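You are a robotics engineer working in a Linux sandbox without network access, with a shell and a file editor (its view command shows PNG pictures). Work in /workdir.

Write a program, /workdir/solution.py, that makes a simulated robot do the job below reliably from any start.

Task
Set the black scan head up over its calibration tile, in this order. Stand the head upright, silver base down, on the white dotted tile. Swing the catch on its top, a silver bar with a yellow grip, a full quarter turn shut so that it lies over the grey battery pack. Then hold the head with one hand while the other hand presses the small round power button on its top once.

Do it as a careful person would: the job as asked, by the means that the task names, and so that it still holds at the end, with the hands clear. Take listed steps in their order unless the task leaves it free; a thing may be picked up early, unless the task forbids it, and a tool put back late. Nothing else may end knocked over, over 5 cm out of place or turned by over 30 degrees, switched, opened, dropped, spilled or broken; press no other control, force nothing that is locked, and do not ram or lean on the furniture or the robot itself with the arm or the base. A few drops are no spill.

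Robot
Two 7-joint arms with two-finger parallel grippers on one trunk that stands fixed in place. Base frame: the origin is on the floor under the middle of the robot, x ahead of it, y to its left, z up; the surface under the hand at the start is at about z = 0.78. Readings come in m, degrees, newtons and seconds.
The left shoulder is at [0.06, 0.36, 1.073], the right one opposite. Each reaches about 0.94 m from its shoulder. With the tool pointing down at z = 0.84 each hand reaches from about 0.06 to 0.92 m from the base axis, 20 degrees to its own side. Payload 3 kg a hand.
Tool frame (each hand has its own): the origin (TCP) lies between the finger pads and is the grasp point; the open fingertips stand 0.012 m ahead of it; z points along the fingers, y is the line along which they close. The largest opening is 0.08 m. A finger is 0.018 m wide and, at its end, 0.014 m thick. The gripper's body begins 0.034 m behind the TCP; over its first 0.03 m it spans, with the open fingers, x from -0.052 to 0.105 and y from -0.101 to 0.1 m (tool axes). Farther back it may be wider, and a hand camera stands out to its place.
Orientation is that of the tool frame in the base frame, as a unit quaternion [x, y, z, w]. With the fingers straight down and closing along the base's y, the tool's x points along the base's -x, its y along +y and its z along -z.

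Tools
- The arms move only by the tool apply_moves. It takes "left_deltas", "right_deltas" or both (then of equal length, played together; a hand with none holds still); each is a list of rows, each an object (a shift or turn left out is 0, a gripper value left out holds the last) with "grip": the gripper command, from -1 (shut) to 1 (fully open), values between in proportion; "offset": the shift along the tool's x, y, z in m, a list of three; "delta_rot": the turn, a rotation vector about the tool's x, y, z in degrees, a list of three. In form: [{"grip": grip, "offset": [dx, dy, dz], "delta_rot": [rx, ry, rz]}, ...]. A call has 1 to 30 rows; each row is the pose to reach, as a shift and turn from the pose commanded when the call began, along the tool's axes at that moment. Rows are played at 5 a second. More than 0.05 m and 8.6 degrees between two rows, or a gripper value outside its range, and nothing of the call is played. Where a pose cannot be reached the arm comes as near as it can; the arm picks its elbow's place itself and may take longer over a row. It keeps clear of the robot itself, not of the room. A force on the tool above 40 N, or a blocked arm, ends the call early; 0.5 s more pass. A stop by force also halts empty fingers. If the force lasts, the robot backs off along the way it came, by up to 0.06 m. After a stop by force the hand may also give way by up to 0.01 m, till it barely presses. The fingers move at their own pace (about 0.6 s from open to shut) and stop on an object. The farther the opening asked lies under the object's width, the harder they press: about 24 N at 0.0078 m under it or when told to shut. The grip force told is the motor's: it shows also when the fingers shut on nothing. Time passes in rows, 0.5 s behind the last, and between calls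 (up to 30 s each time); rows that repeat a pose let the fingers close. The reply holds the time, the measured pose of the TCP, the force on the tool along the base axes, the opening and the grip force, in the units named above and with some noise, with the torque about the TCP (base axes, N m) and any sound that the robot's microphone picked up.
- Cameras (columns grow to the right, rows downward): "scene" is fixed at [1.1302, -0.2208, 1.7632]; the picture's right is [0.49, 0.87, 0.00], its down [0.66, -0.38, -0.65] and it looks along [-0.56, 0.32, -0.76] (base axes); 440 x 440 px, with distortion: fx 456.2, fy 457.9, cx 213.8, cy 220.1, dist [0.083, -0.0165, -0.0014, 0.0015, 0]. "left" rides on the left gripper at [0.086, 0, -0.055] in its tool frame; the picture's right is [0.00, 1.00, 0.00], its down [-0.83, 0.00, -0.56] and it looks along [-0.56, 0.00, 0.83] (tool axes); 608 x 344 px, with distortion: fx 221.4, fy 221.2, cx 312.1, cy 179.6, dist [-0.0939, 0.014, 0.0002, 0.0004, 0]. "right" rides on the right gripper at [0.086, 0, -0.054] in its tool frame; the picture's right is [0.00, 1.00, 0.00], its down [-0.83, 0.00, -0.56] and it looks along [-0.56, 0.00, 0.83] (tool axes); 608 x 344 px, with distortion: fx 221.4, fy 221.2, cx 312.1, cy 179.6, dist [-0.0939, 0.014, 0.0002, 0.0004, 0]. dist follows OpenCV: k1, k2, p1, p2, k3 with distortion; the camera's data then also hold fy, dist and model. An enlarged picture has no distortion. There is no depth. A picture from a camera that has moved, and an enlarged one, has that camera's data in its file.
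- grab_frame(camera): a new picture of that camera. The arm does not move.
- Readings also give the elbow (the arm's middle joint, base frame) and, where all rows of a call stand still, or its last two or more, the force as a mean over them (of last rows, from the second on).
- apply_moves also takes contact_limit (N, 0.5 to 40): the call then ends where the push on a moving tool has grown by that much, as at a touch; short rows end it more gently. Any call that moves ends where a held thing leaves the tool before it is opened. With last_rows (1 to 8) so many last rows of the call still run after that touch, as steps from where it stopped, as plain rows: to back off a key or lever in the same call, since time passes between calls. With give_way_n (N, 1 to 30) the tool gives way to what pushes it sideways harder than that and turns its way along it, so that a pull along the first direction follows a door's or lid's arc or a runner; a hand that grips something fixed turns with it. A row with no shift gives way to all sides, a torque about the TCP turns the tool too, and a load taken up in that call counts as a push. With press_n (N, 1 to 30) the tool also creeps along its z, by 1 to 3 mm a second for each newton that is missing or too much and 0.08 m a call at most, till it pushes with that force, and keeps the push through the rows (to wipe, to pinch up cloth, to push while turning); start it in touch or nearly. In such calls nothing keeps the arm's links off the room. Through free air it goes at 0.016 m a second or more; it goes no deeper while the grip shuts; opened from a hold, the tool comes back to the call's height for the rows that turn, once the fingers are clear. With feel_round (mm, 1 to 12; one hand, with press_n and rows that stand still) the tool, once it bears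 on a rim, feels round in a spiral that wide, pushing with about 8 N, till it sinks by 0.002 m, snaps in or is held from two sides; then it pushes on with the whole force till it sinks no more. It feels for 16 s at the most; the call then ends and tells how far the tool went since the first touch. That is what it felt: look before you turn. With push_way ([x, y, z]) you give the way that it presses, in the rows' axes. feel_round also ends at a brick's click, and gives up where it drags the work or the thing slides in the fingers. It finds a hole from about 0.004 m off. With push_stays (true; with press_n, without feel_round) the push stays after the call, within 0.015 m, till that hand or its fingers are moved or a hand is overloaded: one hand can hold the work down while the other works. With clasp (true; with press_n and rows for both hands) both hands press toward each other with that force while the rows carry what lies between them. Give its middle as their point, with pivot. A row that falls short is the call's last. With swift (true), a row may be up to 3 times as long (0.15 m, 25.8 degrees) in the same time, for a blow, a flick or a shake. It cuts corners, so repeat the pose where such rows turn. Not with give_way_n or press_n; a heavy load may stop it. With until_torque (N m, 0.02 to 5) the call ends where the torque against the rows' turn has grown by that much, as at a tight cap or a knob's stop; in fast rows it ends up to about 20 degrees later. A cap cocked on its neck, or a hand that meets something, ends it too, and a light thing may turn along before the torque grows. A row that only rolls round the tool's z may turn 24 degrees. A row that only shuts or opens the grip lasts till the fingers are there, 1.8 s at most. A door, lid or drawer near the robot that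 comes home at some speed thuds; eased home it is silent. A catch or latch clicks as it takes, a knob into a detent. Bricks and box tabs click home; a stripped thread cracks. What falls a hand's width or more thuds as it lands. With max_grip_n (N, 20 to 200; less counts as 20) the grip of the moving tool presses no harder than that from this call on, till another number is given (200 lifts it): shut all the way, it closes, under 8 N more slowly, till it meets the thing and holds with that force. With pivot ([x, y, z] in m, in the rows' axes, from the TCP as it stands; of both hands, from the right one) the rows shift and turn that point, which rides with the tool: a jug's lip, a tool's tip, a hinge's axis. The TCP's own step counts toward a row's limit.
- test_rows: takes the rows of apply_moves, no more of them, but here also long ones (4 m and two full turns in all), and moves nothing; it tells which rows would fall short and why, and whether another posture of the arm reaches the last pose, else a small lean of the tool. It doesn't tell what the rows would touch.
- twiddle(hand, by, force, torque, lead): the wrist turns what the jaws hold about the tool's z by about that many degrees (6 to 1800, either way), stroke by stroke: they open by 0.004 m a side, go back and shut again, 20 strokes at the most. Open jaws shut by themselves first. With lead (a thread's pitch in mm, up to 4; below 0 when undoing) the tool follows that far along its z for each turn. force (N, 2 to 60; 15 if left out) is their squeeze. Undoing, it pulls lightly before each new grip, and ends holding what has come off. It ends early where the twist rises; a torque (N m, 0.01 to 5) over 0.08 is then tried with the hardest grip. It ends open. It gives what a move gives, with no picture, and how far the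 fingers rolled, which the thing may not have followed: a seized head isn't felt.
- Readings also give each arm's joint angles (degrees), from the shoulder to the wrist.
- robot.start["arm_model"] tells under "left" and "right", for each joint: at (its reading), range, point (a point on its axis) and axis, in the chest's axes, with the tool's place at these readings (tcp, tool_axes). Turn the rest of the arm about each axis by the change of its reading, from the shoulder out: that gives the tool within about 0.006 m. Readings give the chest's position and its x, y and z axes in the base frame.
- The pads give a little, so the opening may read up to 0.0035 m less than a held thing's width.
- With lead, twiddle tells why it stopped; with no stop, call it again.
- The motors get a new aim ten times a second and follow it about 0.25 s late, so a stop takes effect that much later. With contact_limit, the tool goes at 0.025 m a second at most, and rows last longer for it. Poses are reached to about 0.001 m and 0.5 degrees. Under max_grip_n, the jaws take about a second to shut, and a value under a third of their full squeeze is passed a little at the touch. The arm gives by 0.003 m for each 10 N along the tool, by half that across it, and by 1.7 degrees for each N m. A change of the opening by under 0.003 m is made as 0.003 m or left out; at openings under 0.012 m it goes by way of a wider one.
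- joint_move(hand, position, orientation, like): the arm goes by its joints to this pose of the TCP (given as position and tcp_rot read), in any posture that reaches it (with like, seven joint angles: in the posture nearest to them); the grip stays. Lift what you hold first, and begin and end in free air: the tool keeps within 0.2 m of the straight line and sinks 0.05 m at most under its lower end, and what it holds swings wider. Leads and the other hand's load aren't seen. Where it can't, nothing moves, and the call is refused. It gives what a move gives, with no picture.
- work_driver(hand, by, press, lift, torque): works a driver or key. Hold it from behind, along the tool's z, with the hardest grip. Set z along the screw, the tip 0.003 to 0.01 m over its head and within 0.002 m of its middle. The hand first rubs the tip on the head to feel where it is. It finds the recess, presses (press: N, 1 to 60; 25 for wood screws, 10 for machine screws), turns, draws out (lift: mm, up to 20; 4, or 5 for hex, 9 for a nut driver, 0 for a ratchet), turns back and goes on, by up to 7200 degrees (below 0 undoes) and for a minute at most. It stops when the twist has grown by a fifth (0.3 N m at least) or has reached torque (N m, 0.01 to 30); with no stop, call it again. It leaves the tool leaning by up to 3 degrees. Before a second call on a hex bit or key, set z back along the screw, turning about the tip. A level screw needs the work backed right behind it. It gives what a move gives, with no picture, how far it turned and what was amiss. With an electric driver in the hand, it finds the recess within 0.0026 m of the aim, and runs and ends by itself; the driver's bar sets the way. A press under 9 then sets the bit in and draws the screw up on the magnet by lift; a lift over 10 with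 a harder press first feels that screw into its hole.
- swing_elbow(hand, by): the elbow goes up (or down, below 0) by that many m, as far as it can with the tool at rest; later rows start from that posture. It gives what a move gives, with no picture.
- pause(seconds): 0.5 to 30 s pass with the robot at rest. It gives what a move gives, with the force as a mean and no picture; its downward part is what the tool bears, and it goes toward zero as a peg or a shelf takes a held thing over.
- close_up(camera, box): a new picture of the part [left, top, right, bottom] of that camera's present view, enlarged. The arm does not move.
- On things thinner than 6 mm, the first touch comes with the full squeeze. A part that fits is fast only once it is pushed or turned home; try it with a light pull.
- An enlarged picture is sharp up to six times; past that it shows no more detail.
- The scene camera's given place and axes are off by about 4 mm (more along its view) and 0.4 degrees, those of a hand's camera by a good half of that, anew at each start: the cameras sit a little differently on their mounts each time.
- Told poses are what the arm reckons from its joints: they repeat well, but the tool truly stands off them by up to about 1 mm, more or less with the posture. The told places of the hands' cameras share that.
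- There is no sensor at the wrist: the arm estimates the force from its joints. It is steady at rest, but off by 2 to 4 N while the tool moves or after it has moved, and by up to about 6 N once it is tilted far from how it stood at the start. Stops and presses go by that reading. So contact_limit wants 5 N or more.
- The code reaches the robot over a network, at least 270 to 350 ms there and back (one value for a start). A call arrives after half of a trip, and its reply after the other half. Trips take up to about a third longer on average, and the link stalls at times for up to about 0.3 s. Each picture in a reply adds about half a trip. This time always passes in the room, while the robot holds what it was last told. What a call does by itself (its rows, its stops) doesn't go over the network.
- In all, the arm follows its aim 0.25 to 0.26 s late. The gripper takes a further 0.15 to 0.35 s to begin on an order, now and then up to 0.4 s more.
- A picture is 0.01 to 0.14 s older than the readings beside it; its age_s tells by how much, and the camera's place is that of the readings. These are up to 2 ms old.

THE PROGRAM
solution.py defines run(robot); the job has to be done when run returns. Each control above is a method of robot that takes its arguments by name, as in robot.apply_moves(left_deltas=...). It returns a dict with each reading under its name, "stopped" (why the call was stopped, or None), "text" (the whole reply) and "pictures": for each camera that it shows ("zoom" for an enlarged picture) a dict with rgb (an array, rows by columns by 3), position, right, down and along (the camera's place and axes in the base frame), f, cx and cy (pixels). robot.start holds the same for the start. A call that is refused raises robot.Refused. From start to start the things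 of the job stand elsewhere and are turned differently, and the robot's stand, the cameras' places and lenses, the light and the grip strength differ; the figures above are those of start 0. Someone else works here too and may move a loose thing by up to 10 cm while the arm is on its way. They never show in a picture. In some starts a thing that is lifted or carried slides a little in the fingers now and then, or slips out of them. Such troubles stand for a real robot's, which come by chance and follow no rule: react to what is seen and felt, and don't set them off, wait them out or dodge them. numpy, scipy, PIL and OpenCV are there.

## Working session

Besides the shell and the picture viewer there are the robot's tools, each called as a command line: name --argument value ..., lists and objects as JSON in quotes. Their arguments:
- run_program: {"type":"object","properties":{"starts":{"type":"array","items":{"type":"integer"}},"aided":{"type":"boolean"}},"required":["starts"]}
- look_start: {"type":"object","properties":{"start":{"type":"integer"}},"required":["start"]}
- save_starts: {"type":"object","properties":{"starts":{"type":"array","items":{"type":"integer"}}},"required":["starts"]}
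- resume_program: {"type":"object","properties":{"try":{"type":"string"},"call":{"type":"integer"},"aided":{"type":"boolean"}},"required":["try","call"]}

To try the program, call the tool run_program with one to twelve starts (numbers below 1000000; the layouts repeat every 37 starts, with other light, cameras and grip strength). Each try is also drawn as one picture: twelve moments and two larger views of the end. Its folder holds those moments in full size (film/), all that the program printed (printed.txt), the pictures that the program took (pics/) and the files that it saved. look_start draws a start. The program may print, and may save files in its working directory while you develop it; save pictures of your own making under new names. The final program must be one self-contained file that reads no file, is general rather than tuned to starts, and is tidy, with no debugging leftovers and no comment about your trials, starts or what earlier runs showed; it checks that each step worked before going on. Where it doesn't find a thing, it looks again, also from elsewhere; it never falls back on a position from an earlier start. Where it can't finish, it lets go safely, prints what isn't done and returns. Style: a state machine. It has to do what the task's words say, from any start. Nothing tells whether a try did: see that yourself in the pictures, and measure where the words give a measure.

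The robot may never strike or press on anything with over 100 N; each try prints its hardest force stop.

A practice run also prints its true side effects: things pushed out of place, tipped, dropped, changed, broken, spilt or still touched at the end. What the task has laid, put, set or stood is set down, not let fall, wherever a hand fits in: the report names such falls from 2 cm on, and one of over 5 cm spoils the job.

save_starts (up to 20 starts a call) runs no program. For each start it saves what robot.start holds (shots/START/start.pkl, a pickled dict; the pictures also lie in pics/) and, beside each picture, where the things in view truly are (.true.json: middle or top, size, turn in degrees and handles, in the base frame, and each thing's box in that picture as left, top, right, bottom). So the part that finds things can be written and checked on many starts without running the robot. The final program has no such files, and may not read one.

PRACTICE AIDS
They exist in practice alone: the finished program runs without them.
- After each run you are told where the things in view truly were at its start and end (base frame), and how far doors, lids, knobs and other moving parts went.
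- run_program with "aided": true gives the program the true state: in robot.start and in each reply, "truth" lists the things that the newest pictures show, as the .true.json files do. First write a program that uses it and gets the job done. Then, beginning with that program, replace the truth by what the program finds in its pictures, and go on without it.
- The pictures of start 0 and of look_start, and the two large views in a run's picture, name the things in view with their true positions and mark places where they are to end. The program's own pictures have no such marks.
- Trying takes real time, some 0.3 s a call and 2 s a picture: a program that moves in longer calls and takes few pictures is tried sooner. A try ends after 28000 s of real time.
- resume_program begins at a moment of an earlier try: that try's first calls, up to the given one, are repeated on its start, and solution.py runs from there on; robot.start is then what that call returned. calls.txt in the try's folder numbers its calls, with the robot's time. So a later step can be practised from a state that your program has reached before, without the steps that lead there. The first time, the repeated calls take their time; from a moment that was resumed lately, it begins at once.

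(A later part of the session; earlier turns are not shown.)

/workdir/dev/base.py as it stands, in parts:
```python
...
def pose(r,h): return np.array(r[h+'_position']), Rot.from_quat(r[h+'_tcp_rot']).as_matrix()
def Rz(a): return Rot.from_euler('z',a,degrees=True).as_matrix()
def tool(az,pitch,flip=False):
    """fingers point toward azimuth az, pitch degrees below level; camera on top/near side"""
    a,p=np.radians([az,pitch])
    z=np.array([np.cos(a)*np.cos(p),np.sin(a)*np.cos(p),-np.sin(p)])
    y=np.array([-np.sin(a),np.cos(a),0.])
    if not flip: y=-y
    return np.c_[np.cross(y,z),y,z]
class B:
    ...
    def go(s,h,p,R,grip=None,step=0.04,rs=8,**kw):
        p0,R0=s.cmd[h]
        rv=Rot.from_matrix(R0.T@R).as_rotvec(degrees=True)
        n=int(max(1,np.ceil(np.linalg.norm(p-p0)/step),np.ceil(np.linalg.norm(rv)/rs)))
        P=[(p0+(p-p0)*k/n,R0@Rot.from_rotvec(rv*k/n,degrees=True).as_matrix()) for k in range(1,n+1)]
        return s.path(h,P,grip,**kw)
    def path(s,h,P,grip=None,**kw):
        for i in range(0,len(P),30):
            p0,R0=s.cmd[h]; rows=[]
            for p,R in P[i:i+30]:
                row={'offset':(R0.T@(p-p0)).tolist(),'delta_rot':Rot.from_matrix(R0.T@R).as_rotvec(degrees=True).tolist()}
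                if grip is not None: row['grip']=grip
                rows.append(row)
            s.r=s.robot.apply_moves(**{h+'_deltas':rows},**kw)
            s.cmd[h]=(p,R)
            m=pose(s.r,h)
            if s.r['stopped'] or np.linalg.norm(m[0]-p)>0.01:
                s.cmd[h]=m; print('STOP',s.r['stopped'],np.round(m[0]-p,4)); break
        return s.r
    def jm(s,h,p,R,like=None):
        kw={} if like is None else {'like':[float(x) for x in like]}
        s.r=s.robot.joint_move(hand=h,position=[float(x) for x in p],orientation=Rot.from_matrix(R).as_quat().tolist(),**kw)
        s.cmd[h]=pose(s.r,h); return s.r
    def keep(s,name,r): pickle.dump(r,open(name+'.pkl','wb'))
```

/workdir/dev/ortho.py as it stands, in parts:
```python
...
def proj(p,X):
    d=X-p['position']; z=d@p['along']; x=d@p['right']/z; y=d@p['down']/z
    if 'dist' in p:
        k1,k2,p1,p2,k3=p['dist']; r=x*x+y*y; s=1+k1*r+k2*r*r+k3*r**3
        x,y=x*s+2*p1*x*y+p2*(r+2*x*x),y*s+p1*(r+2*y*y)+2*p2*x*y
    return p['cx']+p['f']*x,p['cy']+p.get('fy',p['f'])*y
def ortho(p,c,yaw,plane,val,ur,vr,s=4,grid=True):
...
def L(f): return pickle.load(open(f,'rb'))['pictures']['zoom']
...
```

View /workdir/dev/v.png

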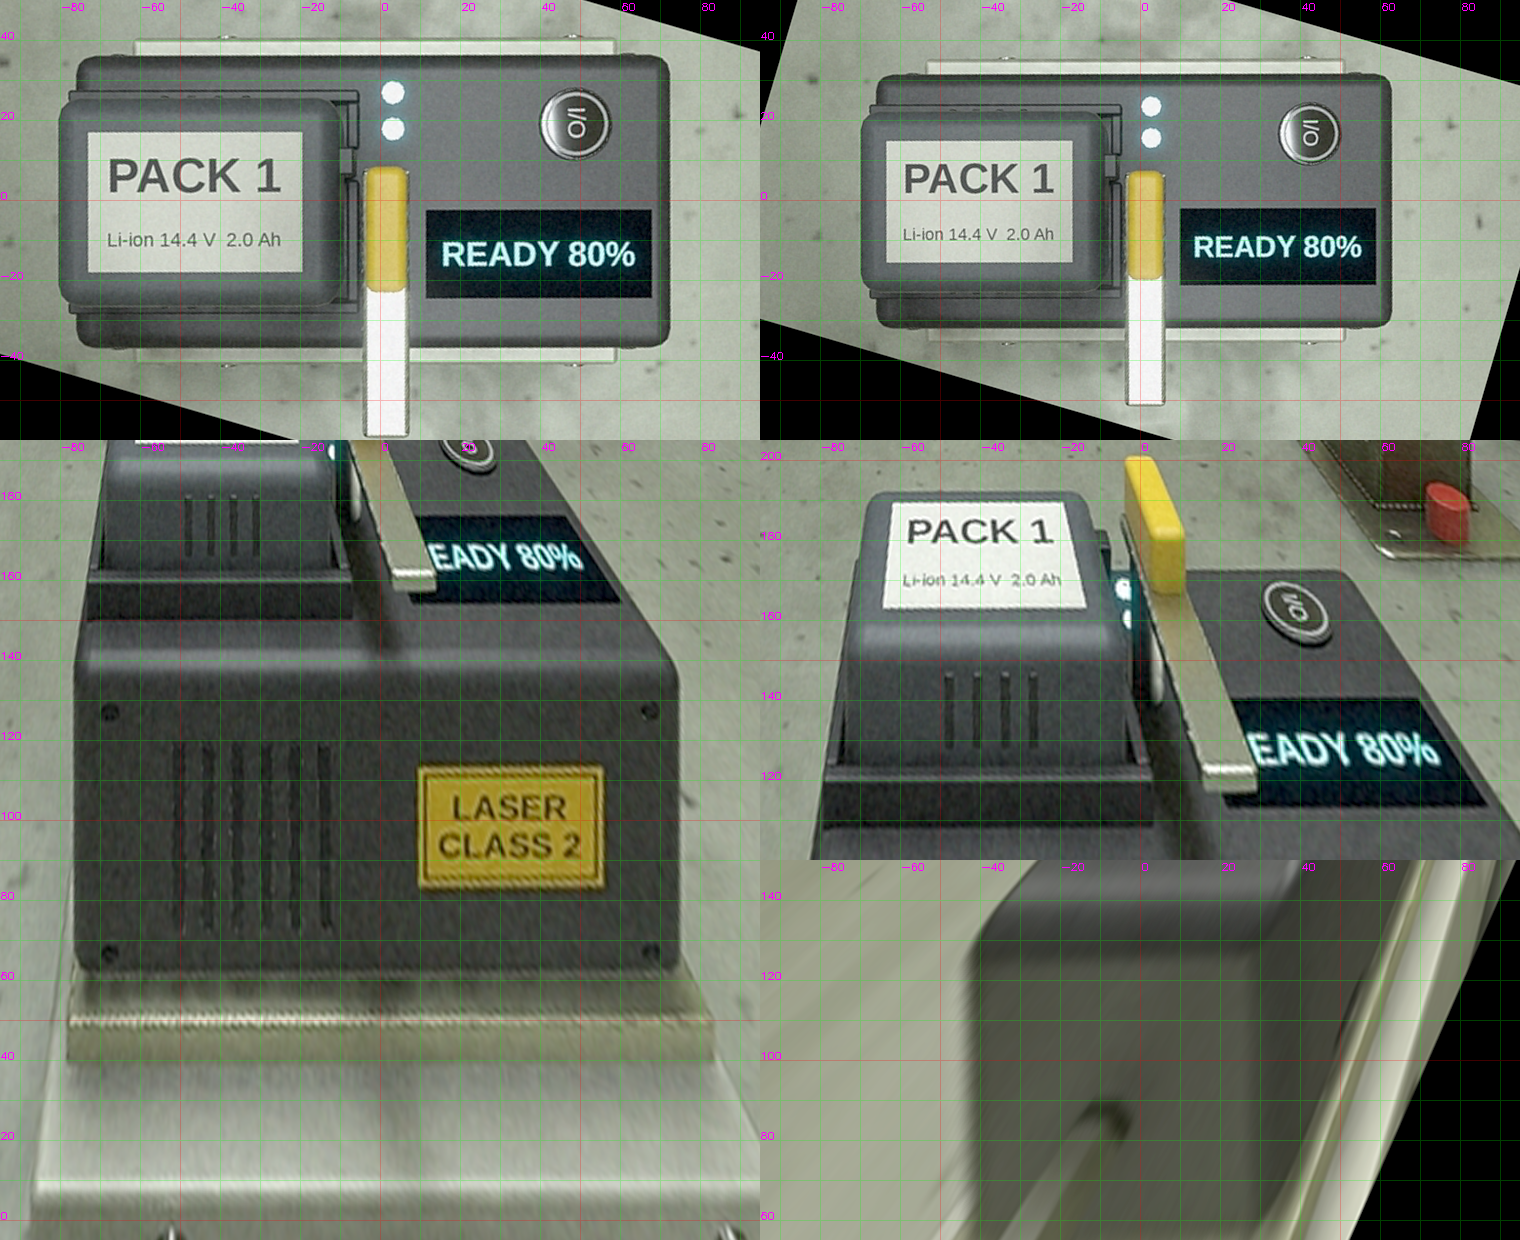

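```bash
cd /workdir; cat > dev/ex3.py <<'E'
def run(robot):
    b=B(robot)
    def truth(cam='scene'):
        r=robot.grab_frame(camera=cam); return {t['name']:t for t in r['truth']}
    T={t['name']:t for t in robot.start['truth']}
    c=np.array(T['black scan head']['centre']); yaw=T['black scan head']['yaw']
    def H(x,y,z): return np.array([c[0],c[1],0.78])+Rz(yaw)@np.array([x-2,y,z])/1000
    bx=[t for t in robot.start['truth'] if t['name']=='black scan head']
    sc=robot.start['pictures']['scene']
    d=H(0,0,90)-sc['position']; u=sc['cx']+sc['f']*(d@sc['right'])/(d@sc['along']); v=sc['cy']+sc['f']*(d@sc['down'])/(d@sc['along'])
    w=0.16*sc['f']/(d@sc['along']); box=[int(max(0,u-w)),int(max(0,v-w)),int(min(440,u+w)),int(min(440,v+w))]
    def snap(n): b.keep(n,robot.close_up(camera='scene',box=box))
    def rep(n,h):
        r=b.r; t=truth()['black scan head']
        print(n,r['stopped'],'F',r[h+'_ft_force'],'T',r[h+'_wrist_torque'],r[h+'_opening'],r[h+'_grip_force'],t['centre'],t['yaw'],t['tilt'])
    snap('s0')
    h='left'
    b.go('right',np.array([0.4,-0.6,1.25]),b.cmd['right'][1])
    R=tool(yaw+180,50,True)
    p=H(44,0,128)
    b.jm(h,p-R[:,2]*0.10,R); print(b.r[h+'_joint angles'])
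    b.go(h,p,R,contact_limit=8); b.r=robot.pause(seconds=1); rep('at',h); snap('s1')
    b.path(h,[(p,R)]*2,grip=-1); b.r=robot.pause(seconds=1); rep('shut',h)
    b.go(h,p+[0,0,0.03],R,step=0.01); b.r=robot.pause(seconds=1); rep('up',h); snap('s2')
    b.r=robot.pause(seconds=10); rep('up10',h)
    b.go(h,p,R,step=0.005); b.r=robot.pause(seconds=1); rep('down',h)
    b.path(h,[(p,R)]*2,grip=1)
    b.go(h,p-R[:,2]*0.1,R); rep('off',h)
E
cat dev/base.py dev/ex3.py > solution.py
```

```text
(no output)
```

run_program --starts '[34]' --aided true

```text
start 34: the program ran to its end; ended at 41 s after 22 calls; force stops 2, the hardest at 42 N; side effects: none; picture: runs/005_start34/film.png
truly, at the start (base frame, m): black scan head middle [0.524, -0.005, 0.868], turned 71.0 degrees; calibration tile middle [0.791, 0.134, 0.788], turned -43.0 degrees; pack catch lever middle [0.536, -0.007, 0.964], turned to 90.0 degrees (shut 0.0, open 90.0); scan head power button middle [0.521, 0.047, 0.923], slid to -0.0 (shut 0.0, open 0.002); battery pack middle [0.511, -0.041, 0.939], turned 71.0 degrees
truly, at the end (base frame, m): black scan head middle [0.543, 0.057, 0.868], turned 70.0 degrees; calibration tile middle [0.791, 0.134, 0.788], turned -43.0 degrees; pack catch lever middle [0.555, 0.055, 0.964], turned to 90.0 degrees (shut 0.0, open 90.0); scan head power button middle [0.541, 0.109, 0.923], slid to -0.0 (shut 0.0, open 0.002); battery pack middle [0.53, 0.022, 0.939], turned 70.0 degrees; welded machine part middle [0.538, -0.888, 1.108], turned 135.0 degrees
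truly, parts that move: pack catch lever turns from 0 (shut) to 90 (open) degrees: 90 at the start, 90 to 90 on the way, 90 at the end; scan head power button slides from 0 (shut) to 2 (open) mm: -0 at the start, -0 to -0 on the way, -0 at the end
[-43.6, 23.1, 65.3, 123.4, 25.9, 48.7, -106.9]
at None F [-0.8, 0.6, 3.3] T [0.32, -0.26, 0.21] 0.08 0.1 [0.524, -0.005, 0.868] 71.0 0
shut None F [0.4, -1.5, 1.8] T [-0.13, -0.59, 0.29] 0.074 39.2 [0.524, -0.004, 0.868] 71.0 0
up None F [-1.4, -2.4, -11.1] T [0.62, -0.22, 0.11] 0.074 39.4 [0.529, 0.012, 0.88] 71.0 23
up10 None F [-1.4, -2.4, -11.3] T [0.62, -0.22, 0.12] 0.074 39.1 [0.529, 0.012, 0.88] 71.0 23
STOP stopped in row 6 (left hand): the force on the tool passed its limit at 40 N (the readings are from after the stop); the commanded pose is now the measured one [0.0049 0.0049 0.024 ]
down None F [-0.5, -1.1, 2.7] T [0.36, -0.19, 0.17] 0.074 38.7 [0.533, 0.016, 0.88] 70.0 20
STOP stopped in row 2 (left hand): the force on the tool passed its limit at 42 N (the readings are from after the stop); the commanded pose is now the measured one [0.0061 0.0062 0.025 ]
off None F [0.6, -1.8, 4.1] T [0.46, -0.15, 0.0] 0.0716 0.0 [0.543, 0.057, 0.868] 70.0 0
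```

```bash
cd /workdir; cat > dev/cat.py <<'E'
import pickle,sys,glob
from PIL import Image
d=sorted(glob.glob('runs/'+sys.argv[1]+'*'))[-1]
ims=[]
for n in sys.argv[2:]:
    r=pickle.load(open(f'{d}/{n}.pkl','rb'))['pictures']; ims.append(Image.fromarray(list(r.values())[0]['rgb']))
cols=min(len(ims),4 if ims[0].size[0]<500 else 3)
w=max(i.size[0] for i in ims);h=max(i.size[1] for i in ims)
W=Image.new('RGB',(w*cols,h*((len(ims)+cols-1)//cols)))
for k,im in enumerate(ims): W.paste(im,((k%cols)*w,(k//cols)*h))
W.save('dev/v.png')
E
python3 dev/cat.py 005 s0 s1 s2
```

```text
(no output)
```

View /workdir/dev/v.png

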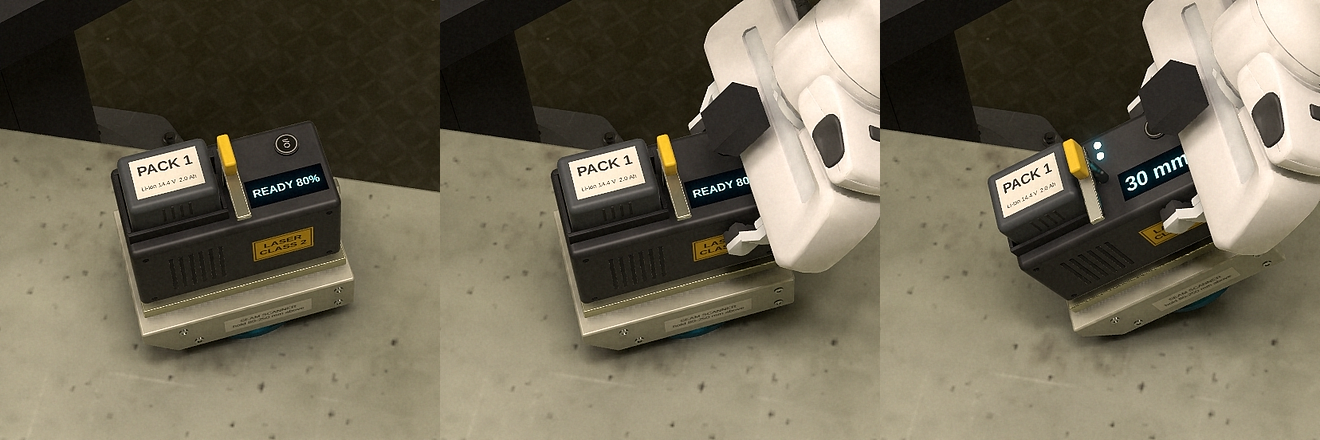

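```bash
cd /workdir; cat > dev/ex4.py <<'E'
def run(robot):
    b=B(robot)
    def truth(cam='scene'):
        r=robot.grab_frame(camera=cam); return {t['name']:t for t in r['truth']}
    T={t['name']:t for t in robot.start['truth']}
    c=np.array(T['black scan head']['centre']); yaw=T['black scan head']['yaw']
    def H(x,y,z): return np.array([c[0],c[1],0.78])+Rz(yaw)@np.array([x-2,y,z])/1000
    sc=robot.start['pictures']['scene']
    def snap(n,X,w):
        d=X-sc['position']; u=sc['cx']+sc['f']*(d@sc['right'])/(d@sc['along']); v=sc['cy']+sc['f']*(d@sc['down'])/(d@sc['along'])
        w=w*sc['f']/(d@sc['along']); box=[int(max(0,u-w)),int(max(0,v-w)),int(min(440,u+w)),int(min(440,v+w))]
        r=robot.close_up(camera='scene',box=box); r['pose']=pose(b.r,'right'); b.keep(n,r)
    snap('foot',H(0,0,70),0.11)
    h='right'
    b.go('left',np.array([0.4,0.6,1.25]),b.cmd['left'][1])
    p=sc['position']+sc['along']*0.72+[0,0,-0.02]
    v=p-sc['position']; v/=np.linalg.norm(v)
    z=np.array([0,0,-1.])-v*(-v[2]); z/=np.linalg.norm(z)
    R=np.c_[np.cross(v,z),v,z]
    b.jm(h,p,R); snap('side',p-z*0.07,0.13)
    R=np.c_[-v,np.cross(z,-v),z]
    b.jm(h,p,R); snap('front',p-z*0.07,0.13)
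    b.path(h,[(p,R)]*2,grip=-1); snap('shut',p-z*0.03,0.07)
E
cat dev/base.py dev/ex4.py > solution.py
```

```text
(no output)
```

run_program --starts '[32]' --aided true

```text
start 32: the program ran to its end; ended at 12 s after 8 calls; force stops 0; side effects: none; picture: runs/006_start32/film.png
truly, at the start (base frame, m): black scan head middle [0.523, -0.023, 0.868], turned -51.0 degrees; calibration tile middle [0.94, 0.18, 0.788], turned 147.0 degrees; pack catch lever middle [0.515, -0.033, 0.964], turned to 90.0 degrees (shut 0.0, open 90.0); scan head power button middle [0.569, -0.049, 0.923], slid to -0.0 (shut 0.0, open 0.002); battery pack middle [0.499, 0.006, 0.939], turned -51.0 degrees; wire brush middle [0.576, -0.301, 0.8], turned 139.0 degrees; small go gauge pin middle [0.718, -0.421, 0.817], turned -165.0 degrees
truly, at the end (base frame, m): black scan head middle [0.523, -0.023, 0.868], turned -51.0 degrees; calibration tile middle [0.94, 0.18, 0.788], turned 147.0 degrees; pack catch lever middle [0.515, -0.033, 0.964], turned to 90.0 degrees (shut 0.0, open 90.0); scan head power button middle [0.569, -0.049, 0.923], slid to -0.0 (shut 0.0, open 0.002); battery pack middle [0.499, 0.006, 0.939], turned -51.0 degrees; wire brush middle [0.576, -0.301, 0.8], turned 139.0 degrees; marker pen middle [0.672, -0.247, 0.789], turned 147.0 degrees
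truly, parts that move: pack catch lever turns from 0 (shut) to 90 (open) degrees: 90 at the start, 90 to 90 on the way, 90 at the end; scan head power button slides from 0 (shut) to 2 (open) mm: -0 at the start, -0 to -0 on the way, -0 at the end
```

```bash
cd /workdir; cat > dev/v2.py <<'E'
import sys; sys.path.insert(0,'dev')
from ortho import *
import glob
d=sorted(glob.glob('runs/006*'))[-1]
def ortho2(p,o,U,V,ur,vr,s):
    u,v=np.meshgrid(np.arange(ur[0]*s,ur[1]*s)/s,np.arange(vr[1]*s,vr[0]*s,-1)/s)
    X=o+(u[...,None]*U+v[...,None]*V)/1000
    x,y=proj(p,X); im=cv2.remap(p['rgb'],x.astype('f4'),y.astype('f4'),cv2.INTER_CUBIC); o=im.copy()
    for g in range(-200,201,10):
        if ur[0]<g<ur[1]: cv2.line(o,((g-ur[0])*s,0),((g-ur[0])*s,9999),(255,0,0) if g%50==0 else (0,255,0),1)
        if vr[0]<g<vr[1]: cv2.line(o,(0,(vr[1]-g)*s),(9999,(vr[1]-g)*s),(255,0,0) if g%50==0 else (0,255,0),1)
    im=cv2.addWeighted(im,0.75,o,0.25,0)
    for g in range(-200,201,20):
        if ur[0]<g<ur[1]: cv2.putText(im,str(g),((g-ur[0])*s+1,10),0,0.35,(255,0,255))
        if vr[0]<g<vr[1]: cv2.putText(im,str(g),(0,(vr[1]-g)*s-1),0,0.35,(255,0,255))
    return im
r=pickle.load(open(d+'/side.pkl','rb')); p,R=r['pose']; a=ortho2(r['pictures']['zoom'],p,R[:,0],-R[:,2],(-80,120),(-20,190),3)
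r=pickle.load(open(d+'/front.pkl','rb')); p,R=r['pose']; b=ortho2(r['pictures']['zoom'],p,R[:,1],-R[:,2],(-115,115),(-20,190),3)
r=pickle.load(open(d+'/shut.pkl','rb')); p,R=r['pose']; c=ortho2(r['pictures']['zoom'],p,R[:,1],-R[:,2],(-50,50),(-20,60),6)
f=ortho(L(d+'/foot.pkl'),(0.523,-0.023),-51,'y',-52,(-115,115),(-20,140),3)
Image.fromarray(np.vstack([np.hstack([a,b]),np.hstack([c,f])])).save('dev/v.png')
E
python3 dev/v2.py
```

```text
(no output)
```

View /workdir/dev/v.png

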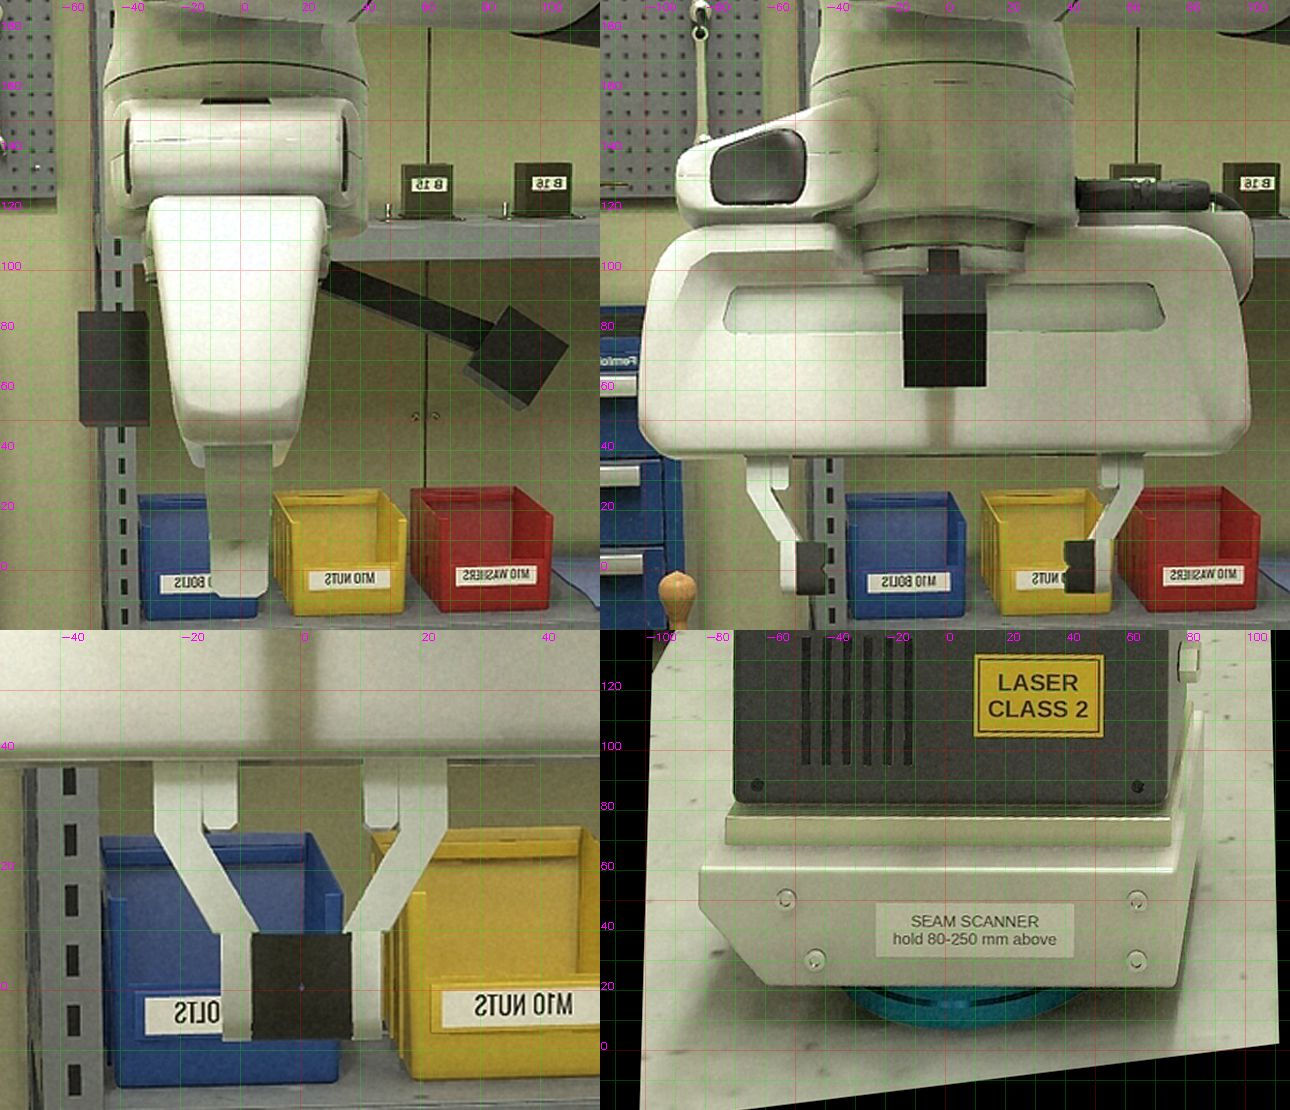

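```bash
cd /workdir; cat > dev/ex5.py <<'E'
def run(robot):
    b=B(robot)
    def truth(cam='scene'):
        r=robot.grab_frame(camera=cam); return {t['name']:t for t in r['truth']}
    T={t['name']:t for t in robot.start['truth']}
    c=np.array(T['black scan head']['centre']); yaw=T['black scan head']['yaw']; tc=np.array(T['calibration tile']['centre'])
    def H(x,y,z): return np.array([c[0],c[1],0.78])+Rz(yaw)@np.array([x-2,y,z])/1000
    sc=robot.start['pictures']['scene']
    def snap(n,X,w=0.18):
        d=X-sc['position']; u=sc['cx']+sc['f']*(d@sc['right'])/(d@sc['along']); v=sc['cy']+sc['f']*(d@sc['down'])/(d@sc['along'])
        w=w*sc['f']/(d@sc['along']); box=[int(max(0,u-w)),int(max(0,v-w)),int(min(440,u+w)),int(min(440,v+w))]
        r=robot.close_up(camera='scene',box=box); b.keep(n,r)
    def rep(n,h):
        r=b.r; T=truth(); t=T.get('black scan head',{}); u=T.get('calibration tile',{})
        print(n,r['stopped'],'F',r[h+'_ft_force'],r[h+'_opening'],r[h+'_grip_force'],t.get('centre'),t.get('yaw'),t.get('tilt'),'tile',u.get('centre'),u.get('yaw'))
    h='left'
    b.go('right',np.array([0.4,-0.6,1.25]),b.cmd['right'][1])
    # tile drag
    R=tool(-17,70,True); p=tc+[0,0,0.03]
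    b.jm(h,p+[0,0,0.1],R); b.go(h,p,R,grip=0.2); rep('over',h)
    b.go(h,p-[0,0,0.02],R,step=0.002,contact_limit=8); rep('touch',h); print(b.cmd[h][0])
    p=b.cmd[h][0]-[0,0,0.001]; b.go(h,p,R); rep('press',h)
    b.go(h,p+[-0.08,0,0],R,step=0.005); rep('drag',h); snap('s0',tc)
    b.go(h,p+[-0.08,0,0.25],R,grip=1)
    tc=np.array(truth()['calibration tile']['centre'])
    R=tool(yaw+180,62)
    p=H(11,0,131)
    b.jm(h,p-R[:,2]*0.12,R); print(b.r[h+'_joint angles'])
    b.go(h,p,R,contact_limit=8); rep('at',h); snap('s1',p)
    b.path(h,[(p,R)]*2,grip=-1); b.r=robot.pause(seconds=1); rep('shut',h)
    b.go(h,p+[0,0,0.03],R,step=0.01); b.r=robot.pause(seconds=1); rep('up',h); snap('s2',p)
    d=np.r_[tc[:2]-H(0,0,0)[:2],0]
    b.go(h,p+d+[0,0,0.03],R,step=0.02); rep('over',h)
    b.go(h,p+d+[0,0,0.010],R,step=0.002,contact_limit=16); rep('down',h); q=b.cmd[h][0]; print(q-p); snap('s3',q)
    b.go(h,q+[0.05,0,0],R,step=0.005); rep('slide',h)
    b.go(h,q,R,step=0.005); rep('slide',h)
    b.path(h,[(q,R)]*2,grip=1)
    b.go(h,q-R[:,2]*0.12,R); rep('off',h)
E
cat dev/base.py dev/ex5.py > solution.py
```

```text
(no output)
```

run_program --starts '[34]' --aided true

```text
start 34: the program ran to its end; ended at 64 s after 37 calls; force stops 0; side effects: none; picture: runs/007_start34/film.png
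truly, at the start (base frame, m): black scan head middle [0.524, -0.005, 0.868], turned 71.0 degrees; calibration tile middle [0.791, 0.134, 0.788], turned -43.0 degrees; pack catch lever middle [0.536, -0.007, 0.964], turned to 90.0 degrees (shut 0.0, open 90.0); scan head power button middle [0.521, 0.047, 0.923], slid to -0.0 (shut 0.0, open 0.002); battery pack middle [0.511, -0.041, 0.939], turned 71.0 degrees
truly, at the end (base frame, m): black scan head middle [0.621, 0.064, 0.868], turned 66.0 degrees; calibration tile middle [0.766, 0.136, 0.788], turned -42.0 degrees; pack catch lever middle [0.632, 0.059, 0.964], turned to 83.5 degrees (shut 0.0, open 90.0); scan head power button middle [0.623, 0.116, 0.923], slid to -0.0 (shut 0.0, open 0.002); battery pack middle [0.606, 0.03, 0.939], turned 66.0 degrees; welded machine part middle [0.538, -0.888, 1.108], turned 135.0 degrees; red thread cap middle [1.124, 0.233, 0.796], turned -128.0 degrees; welded bracket middle [1.149, 0.265, 0.815], turned -128.0 degrees; welded bracket middle [1.032, -0.099, 0.815], turned -141.0 degrees
truly, parts that move: pack catch lever turns from 0 (shut) to 90 (open) degrees: 90 at the start, 83.5 to 90 on the way, 83.5 at the end; scan head power button slides from 0 (shut) to 2 (open) mm: -0 at the start, -0 to -0 on the way, -0 at the end
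over None F [0.4, 0.3, 2.5] 0.048 0.1 [0.524, -0.005, 0.868] 71.0 0 tile [0.791, 0.134, 0.788] -43.0
STOP stopped in row 8 (left hand): the force on the tool changed by as much as was asked; the commanded pose now lies on the row's line, as far along as the tool got [0.0003 0.0003 0.0126]
touch stopped in row 8 (left hand): the force on the tool changed by as much as was asked; the commanded pose now lies on the row's line, as far along as the tool got F [1.4, 0.7, 2.8] 0.048 0.5 [0.524, -0.005, 0.868] 71.0 0 tile [0.791, 0.134, 0.788] -43.0
[0.7913 0.1343 0.8106]
press None F [1.3, 1.1, 4.5] 0.048 0.1 [0.524, -0.005, 0.868] 71.0 0 tile [0.791, 0.134, 0.788] -43.0
drag None F [2.7, 0.1, 1.6] 0.048 0.2 [0.524, -0.005, 0.868] 71.0 0 tile [0.766, 0.136, 0.788] -42.0
[39.5, 7.1, -14.7, 120.3, 36.5, 55.6, 74.4]
at None F [0.7, -0.1, 3.4] 0.08 0.1 [0.524, -0.005, 0.868] 71.0 0 tile [0.766, 0.136, 0.788] -42.0
shut None F [0.9, -0.4, 3.3] 0.074 38.6 [0.524, -0.005, 0.868] 71.0 0 tile [0.766, 0.136, 0.788] -42.0
up None F [-0.2, -1.4, -15.5] 0.074 38.8 [0.524, -0.004, 0.897] 71.0 1 tile [0.766, 0.136, 0.788] -42.0
STOP stopped in row 9 (left hand): the held thing left the tool; the commanded pose is now the measured one [-0.0991 -0.0593  0.0002]
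over stopped in row 9 (left hand): the held thing left the tool; the commanded pose is now the measured one F [-1.8, -2.2, 1.5] 0.0241 0.1 [0.621, 0.064, 0.868] 66.0 0 tile [0.766, 0.136, 0.788] -42.0
down None F [-0.6, -0.5, 3.4] 0.0 27.1 [0.621, 0.064, 0.868] 66.0 0 tile [0.766, 0.136, 0.788] -42.0
[0.24265114 0.14289104 0.01      ]
slide None F [-0.6, -0.1, 4.4] 0.0 27.3 [0.621, 0.064, 0.868] 66.0 0 tile [0.766, 0.136, 0.788] -42.0
slide None F [1.1, 0.1, 2.6] 0.0 27.5 [0.621, 0.064, 0.868] 66.0 0 tile [0.766, 0.136, 0.788] -42.0
off None F [0.6, -0.4, 1.9] 0.0797 0.1 [0.621, 0.064, 0.868] 66.0 0 tile [0.766, 0.136, 0.788] -42.0
```

```bash
cd /workdir; sed -i 's/p=H(11,0,131)/p=H(15,0,126)/; s/tool(yaw+180,62)/tool(yaw+180,65)/; s/p=b.cmd\[h\]\[0\]-\[0,0,0.001\]/p=b.cmd[h][0]-[0,0,0.003]/' dev/ex5.py; sed -i "s/print('STOP',s.r\['stopped'\],np.round(m\[0\]-p,4))/print('STOP',str(s.r['stopped'])[8:70],np.round(m[0]-p,4))/" dev/base.py; sed -i "s/print(n,r\['stopped'\],'F'/print(n,'F'/" dev/ex5.py; cat dev/base.py dev/ex5.py > solution.py
```

```text
(no output)
```

run_program --starts '[71,108]' --aided true

```text
start 71: the program ran to its end; ended at 60 s after 36 calls; force stops 0; side effects: none; picture: runs/008_start71/film.png
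truly, at the start (base frame, m): black scan head middle [0.524, -0.005, 0.868], turned 71.0 degrees; calibration tile middle [0.791, 0.134, 0.788], turned -43.0 degrees; pack catch lever middle [0.536, -0.007, 0.964], turned to 90.0 degrees (shut 0.0, open 90.0); scan head power button middle [0.521, 0.047, 0.923], slid to -0.0 (shut 0.0, open 0.002); battery pack middle [0.511, -0.041, 0.939], turned 71.0 degrees; wire brush middle [0.576, -0.371, 0.8], turned 139.0 degrees; marker pen middle [0.672, -0.318, 0.789], turned 147.0 degrees
truly, at the end (base frame, m): black scan head middle [0.746, 0.132, 0.884], turned 71.0 degrees; calibration tile middle [0.744, 0.13, 0.788], turned -53.0 degrees; pack catch lever middle [0.758, 0.129, 0.98], turned to 90.0 degrees (shut 0.0, open 90.0); scan head power button middle [0.743, 0.184, 0.939], slid to -0.0 (shut 0.0, open 0.002); battery pack middle [0.733, 0.096, 0.955], turned 71.0 degrees; welded machine part middle [0.538, -0.888, 1.108], turned 135.0 degrees; red thread cap middle [1.124, 0.233, 0.796], turned -128.0 degrees; far clamp arm middle [0.445, -1.025, 1.13], turned to -0.4 degrees (shut 0.0, open 95.0)
truly, parts that move: pack catch lever turns from 0 (shut) to 90 (open) degrees: 90 at the start, 90 to 90 on the way, 90 at the end; scan head power button slides from 0 (shut) to 2 (open) mm: -0 at the start, -0 to -0 on the way, -0 at the end; far clamp arm turns from 0 (shut) to 95 (open) degrees: -0.4 at the start, -0.4 to -0.4 on the way, -0.4 at the end
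over F [-0.9, -1.0, -1.0] 0.0481 0.0 [0.524, -0.005, 0.868] 71.0 0 tile [0.791, 0.134, 0.788] -43.0
STOP in row 8 (left hand): the force on the tool changed by as much [-0.0005  0.0005  0.0123]
touch F [-0.8, -1.0, 0.8] 0.0481 0.0 [0.524, -0.005, 0.868] 71.0 0 tile [0.791, 0.134, 0.788] -43.0
[0.7905 0.1345 0.8103]
press F [-2.2, -0.6, 4.8] 0.0481 0.1 [0.524, -0.005, 0.868] 71.0 0 tile [0.791, 0.134, 0.788] -43.0
drag F [1.9, -1.2, 4.6] 0.0479 0.1 [0.524, -0.005, 0.868] 71.0 0 tile [0.744, 0.13, 0.788] -53.0
[33.9, 6.9, -7.9, 120.4, 32.4, 54.2, 77.6]
at F [-1.3, 0.0, 0.2] 0.0798 0.0 [0.524, -0.005, 0.868] 71.0 0 tile [0.744, 0.13, 0.788] -53.0
shut F [-0.7, -0.2, -0.1] 0.0739 33.5 [0.524, -0.005, 0.868] 71.0 0 tile [0.744, 0.13, 0.788] -53.0
up F [0.3, -1.4, -17.7] 0.0739 33.6 [0.525, -0.005, 0.898] 71.0 0 tile [0.744, 0.13, 0.788] -53.0
over F [-0.5, -1.6, -18.1] 0.0739 33.9 [0.746, 0.132, 0.898] 71.0 1 tile [0.744, 0.13, 0.788] -53.0
STOP in row 11 (left hand): the force on the tool changed by as muc [0.0015 0.0002 0.0062]
down F [-1.8, -0.6, -13.6] 0.0739 33.8 [0.746, 0.132, 0.885] 71.0 0 tile [0.744, 0.13, 0.788] -53.0
[0.22216761 0.13710826 0.0162    ]
slide F [-0.7, -0.8, -13.1] 0.0739 34.2 [0.796, 0.132, 0.885] 71.0 0 tile [0.744, 0.13, 0.788] -53.0
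slide F [2.5, -0.2, -10.2] 0.0739 33.4 [0.746, 0.132, 0.885] 71.0 0 tile [0.744, 0.13, 0.788] -53.0
off F [-0.3, -1.1, 0.7] 0.08 0.1 [0.746, 0.132, 0.884] 71.0 0 tile [0.744, 0.13, 0.788] -53.0

start 108: the program ran to its end; ended at 60 s after 36 calls; force stops 0; side effects: none; picture: runs/008_start108/film.png
truly, at the start (base frame, m): black scan head middle [0.524, -0.005, 0.868], turned 71.0 degrees; calibration tile middle [0.791, 0.134, 0.788], turned -43.0 degrees; pack catch lever middle [0.536, -0.007, 0.964], turned to 90.0 degrees (shut 0.0, open 90.0); scan head power button middle [0.521, 0.047, 0.923], slid to -0.0 (shut 0.0, open 0.002); battery pack middle [0.511, -0.041, 0.939], turned 71.0 degrees
truly, at the end (base frame, m): black scan head middle [0.746, 0.149, 0.884], turned 71.0 degrees; calibration tile middle [0.741, 0.136, 0.788], turned -43.0 degrees; pack catch lever middle [0.758, 0.147, 0.98], turned to 89.7 degrees (shut 0.0, open 90.0); scan head power button middle [0.744, 0.201, 0.939], slid to -0.0 (shut 0.0, open 0.002); battery pack middle [0.734, 0.114, 0.955], turned 71.0 degrees; welded machine part middle [0.538, -0.888, 1.108], turned 135.0 degrees; red thread cap middle [1.124, 0.233, 0.796], turned -128.0 degrees
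truly, parts that move: pack catch lever turns from 0 (shut) to 90 (open) degrees: 90 at the start, 89.7 to 90 on the way, 89.7 at the end; scan head power button slides from 0 (shut) to 2 (open) mm: -0 at the start, -0 to -0 on the way, -0 at the end
over F [-2.1, -0.8, -0.4] 0.0481 0.1 [0.524, -0.005, 0.868] 71.0 0 tile [0.791, 0.134, 0.788] -43.0
STOP in row 8 (left hand): the force on the tool changed by as much [-0.0003 -0.0002  0.0127]
touch F [-0.5, 1.1, -0.1] 0.0481 0.0 [0.524, -0.005, 0.868] 71.0 0 tile [0.791, 0.134, 0.788] -43.0
[0.7907 0.1338 0.8107]
press F [-1.7, 1.5, 4.0] 0.0481 0.0 [0.524, -0.005, 0.868] 71.0 0 tile [0.791, 0.134, 0.788] -43.0
drag F [1.6, -0.5, 6.4] 0.0481 0.0 [0.524, -0.005, 0.868] 71.0 0 tile [0.741, 0.136, 0.788] -43.0
[41.2, 7.0, -15.4, 120.5, 33.3, 54.2, 76.8]
at F [-0.1, 1.4, -1.3] 0.0799 0.2 [0.524, -0.005, 0.868] 71.0 0 tile [0.741, 0.136, 0.788] -43.0
shut F [0.0, 1.7, -0.2] 0.074 34.0 [0.523, -0.004, 0.868] 71.0 0 tile [0.741, 0.136, 0.788] -43.0
up F [-1.9, 1.5, -17.0] 0.074 33.5 [0.524, -0.003, 0.897] 71.0 1 tile [0.741, 0.136, 0.788] -43.0
over F [-2.9, -1.2, -17.0] 0.074 34.0 [0.742, 0.141, 0.895] 71.0 5 tile [0.741, 0.136, 0.788] -43.0
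STOP in row 10 (left hand): the force on the tool changed by as muc [0.     0.0008 0.0116]
down F [-1.6, 0.3, -15.4] 0.074 33.5 [0.743, 0.143, 0.888] 71.0 5 tile [0.741, 0.136, 0.788] -43.0
[0.21766761 0.14370826 0.0216    ]
slide F [-1.7, -0.3, -13.0] 0.074 33.5 [0.792, 0.142, 0.889] 71.0 6 tile [0.741, 0.136, 0.788] -43.0
slide F [1.6, 1.1, -8.8] 0.074 33.1 [0.744, 0.142, 0.889] 71.0 6 tile [0.741, 0.136, 0.788] -43.0
off F [-2.3, 0.3, -1.5] 0.0799 0.0 [0.746, 0.149, 0.884] 71.0 0 tile [0.741, 0.136, 0.788] -43.0
```

```bash
cd /workdir; sed -n 22,36p runs/008_start71/calls.txt; cat > dev/ex6.py <<'E'
def run(robot):
    b=B(robot)
    def truth(cam='scene'):
        r=robot.grab_frame(camera=cam); return {t['name']:t for t in r['truth']}
    def rep(n,h):
        r=b.r; T=truth(); t=T.get('black scan head',{}); u=T.get('calibration tile',{})
        print(n,'F',r[h+'_ft_force'],t.get('centre'),t.get('yaw'),t.get('tilt'),'tile',u.get('centre'),u.get('yaw'),T.get('pack catch lever',{}).get('now'))
    h='left'
    q,R=b.cmd[h]
    q=q-[0,0,0.005]; b.go(h,q,R,step=0.002); rep('full',h)
    b.go(h,q+[0.03,0,0],R,step=0.005); rep('slide',h)
    b.go(h,q,R,step=0.005); rep('slide',h)
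    q=q-[0,0,0.004]; b.go(h,q,R,step=0.002); rep('more',h)
    b.go(h,q+[0.03,0,0],R,step=0.005); rep('slide',h)
    b.go(h,q,R,step=0.005); rep('slide',h)
    q=q+[0,0,0.005]; b.go(h,q,R,step=0.002)
    b.path(h,[(q,R)]*2,grip=1)
    b.go(h,q-R[:,2]*0.12,R); rep('off',h)
    T=truth(); c=np.array(T['black scan head']['centre']); yaw=T['black scan head']['yaw']
    def H(x,y,z): return np.array([c[0],c[1],0.796])+Rz(yaw)@np.array([x-2,y,z])/1000
    R=tool(yaw+180,75)
    def A(a,r=42,z=187):
        # fingertip beside the bar at catch angle a
        t=np.radians(a); d=np.array([-np.cos(t),-np.sin(t)]); n=np.array([d[1]*-1,d[0]]) 
        xy=np.array([4,0])+d*r+n*19
        return H(xy[0],xy[1],z)
    p=A(100); b.go(h,p+[0,0,0.06],R,grip=-1); b.go(h,p,R,contact_limit=8); rep('by',h)
    for a in (70,50,30,15):
        b.go(h,A(a,z=189),R,step=0.003); rep(a,h)
    b.go(h,b.cmd[h][0]+[0,0,0.08],R)
E
cat dev/base.py dev/ex6.py > solution.py
```

```text
22 38.3 s pause
23 38.7 s grab_frame
24 39.3 s close_up
25 42.9 s apply_moves
26 43.3 s grab_frame
27 47.0 s apply_moves
28 47.3 s grab_frame
29 47.9 s close_up
30 51.2 s apply_moves
31 51.6 s grab_frame
32 54.9 s apply_moves
33 55.2 s grab_frame
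34 57.8 s apply_moves
35 59.5 s apply_moves
36 59.8 s grab_frame
```

```bash
cd /workdir; python3 - <<'E'
s=open('dev/ex6.py').read()
s=s[:s.index("    R=tool(yaw+180,75)")]
s+='''    piv=H(4,0,192)
    R=tool(yaw+90+180,90)
    p=H(4,-6,193); b.go(h,p+[0,0,0.06],R,grip=-0.2); print(b.r[h+'_joint angles']); b.go(h,p,R,contact_limit=8); rep('by',h)
    b.path(h,[(p,R)]*2,grip=-1,max_grip_n=20); rep('grip',h); print(b.r[h+'_opening'])
    for a in (20,45,70,85,90,95,100):
        b.go(h,piv+Rz(-a)@(p-piv),Rz(-a)@R,rs=4); rep(a,h); print(b.r[h+'_wrist_torque'],[l for l in b.r['text'].split(chr(10)) if 'ound' in l or 'heard' in l])
    b.path(h,[b.cmd[h]]*2,grip=-0.2)
    b.go(h,b.cmd[h][0]+[0,0,0.08],b.cmd[h][1]); rep('end',h)
'''
open('dev/ex6.py','w').write(s)
E
cat dev/base.py dev/ex6.py > solution.py
```

```text
(no output)
```

resume_program --try "runs/008_start71" --call 27 --aided true

```text
start 71: the program crashed; ended at 75 s after 21 calls; force stops 0; side effects: none; picture: runs/009_start71/film.png
truly, at the start (base frame, m): black scan head middle [0.524, -0.005, 0.868], turned 71.0 degrees; calibration tile middle [0.791, 0.134, 0.788], turned -43.0 degrees; pack catch lever middle [0.536, -0.007, 0.964], turned to 90.0 degrees (shut 0.0, open 90.0); scan head power button middle [0.521, 0.047, 0.923], slid to -0.0 (shut 0.0, open 0.002); battery pack middle [0.511, -0.041, 0.939], turned 71.0 degrees; wire brush middle [0.576, -0.371, 0.8], turned 139.0 degrees; marker pen middle [0.672, -0.318, 0.789], turned 147.0 degrees
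truly, at the end (base frame, m): black scan head middle [0.747, 0.133, 0.884], turned 71.0 degrees; calibration tile middle [0.744, 0.13, 0.788], turned -53.0 degrees; pack catch lever middle [0.76, 0.13, 0.98], turned to 90.0 degrees (shut 0.0, open 90.0); scan head power button middle [0.745, 0.185, 0.939], slid to -0.0 (shut 0.0, open 0.002); battery pack middle [0.735, 0.097, 0.955], turned 71.0 degrees; welded machine part middle [0.538, -0.888, 1.108], turned 135.0 degrees; red thread cap middle [1.001, -0.125, 0.796], turned -141.0 degrees; welded bracket middle [1.032, -0.099, 0.815], turned -141.0 degrees; far clamp arm middle [0.445, -1.025, 1.13], turned to -0.4 degrees (shut 0.0, open 95.0); red thread cap middle [1.124, 0.233, 0.796], turned -128.0 degrees
truly, parts that move: pack catch lever turns from 0 (shut) to 90 (open) degrees: 90 at the start, 90 to 90 on the way, 90 at the end; scan head power button slides from 0 (shut) to 2 (open) mm: -0 at the start, -0 to -0 on the way, -0 at the end; far clamp arm turns from 0 (shut) to 95 (open) degrees: -0.4 at the start, -0.4 to -0.4 on the way, -0.4 at the end
full F [-2.9, 0.3, -3.7] [0.746, 0.132, 0.884] 71.0 0 tile [0.744, 0.13, 0.788] -53.0 90.0
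slide F [-5.5, -1.7, 0.7] [0.774, 0.132, 0.884] 71.0 0 tile [0.744, 0.13, 0.788] -53.0 90.0
slide F [3.9, -1.7, -1.5] [0.746, 0.132, 0.884] 71.0 0 tile [0.744, 0.13, 0.788] -53.0 90.0
more F [-1.8, -0.9, 6.7] [0.746, 0.132, 0.884] 71.0 0 tile [0.744, 0.13, 0.788] -53.0 90.0
slide F [-6.0, 1.0, 7.4] [0.774, 0.132, 0.884] 71.0 0 tile [0.745, 0.13, 0.788] -53.0 90.0
slide F [5.8, -1.2, 5.3] [0.748, 0.132, 0.884] 71.0 0 tile [0.745, 0.13, 0.788] -53.0 90.0
off F [0.2, -0.6, -0.6] [0.747, 0.133, 0.884] 71.0 0 tile [0.744, 0.13, 0.788] -53.0 90.0
STOP  [ 0.0034  0.0174 -0.0071]
[60.4, 74.9, -95.9, 74.1, 85.8, 99.8, 118.8]
STOP  [0.0031 0.0177 0.0527]
by F [-0.2, -0.7, -0.3] [0.747, 0.133, 0.884] 71.0 0 tile [0.744, 0.13, 0.788] -53.0 90.0
Traceback (most recent call last):
  File "solution.py", line 63, in run
    b.path(h,[(p,R)]*2,grip=-1,max_grip_n=20); rep('grip',h); print(b.r[h+'_opening'])
    ~~~~~~^^^^^^^^^^^^^^^^^^^^^^^^^^^^^^^^^^^
  File "solution.py", line 29, in path
    s.r=s.robot.apply_moves(**{h+'_deltas':rows},**kw)
        ~~~~~~~~~~~~~~~~~~~^^^^^^^^^^^^^^^^^^^^^^^^^^^
Refused: row 1 steps farther than a row can; nothing moved
```

```bash
cd /workdir; python3 -c "
from PIL import Image
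im=Image.open('runs/007_start34/film.png'); print(im.size)
w,h=im.size
im.crop((0,int(h*0.55),w,h)).save('dev/v.png')
"; ls runs/007_start34/film
```

```text
(1280, 1000)
00_0s.png
01_7s.png
02_9s.png
03_15s.png
04_27s.png
05_27s.png
06_36s.png
07_39s.png
08_53s.png
09_57s.png
10_60s.png
11_64s.png
```

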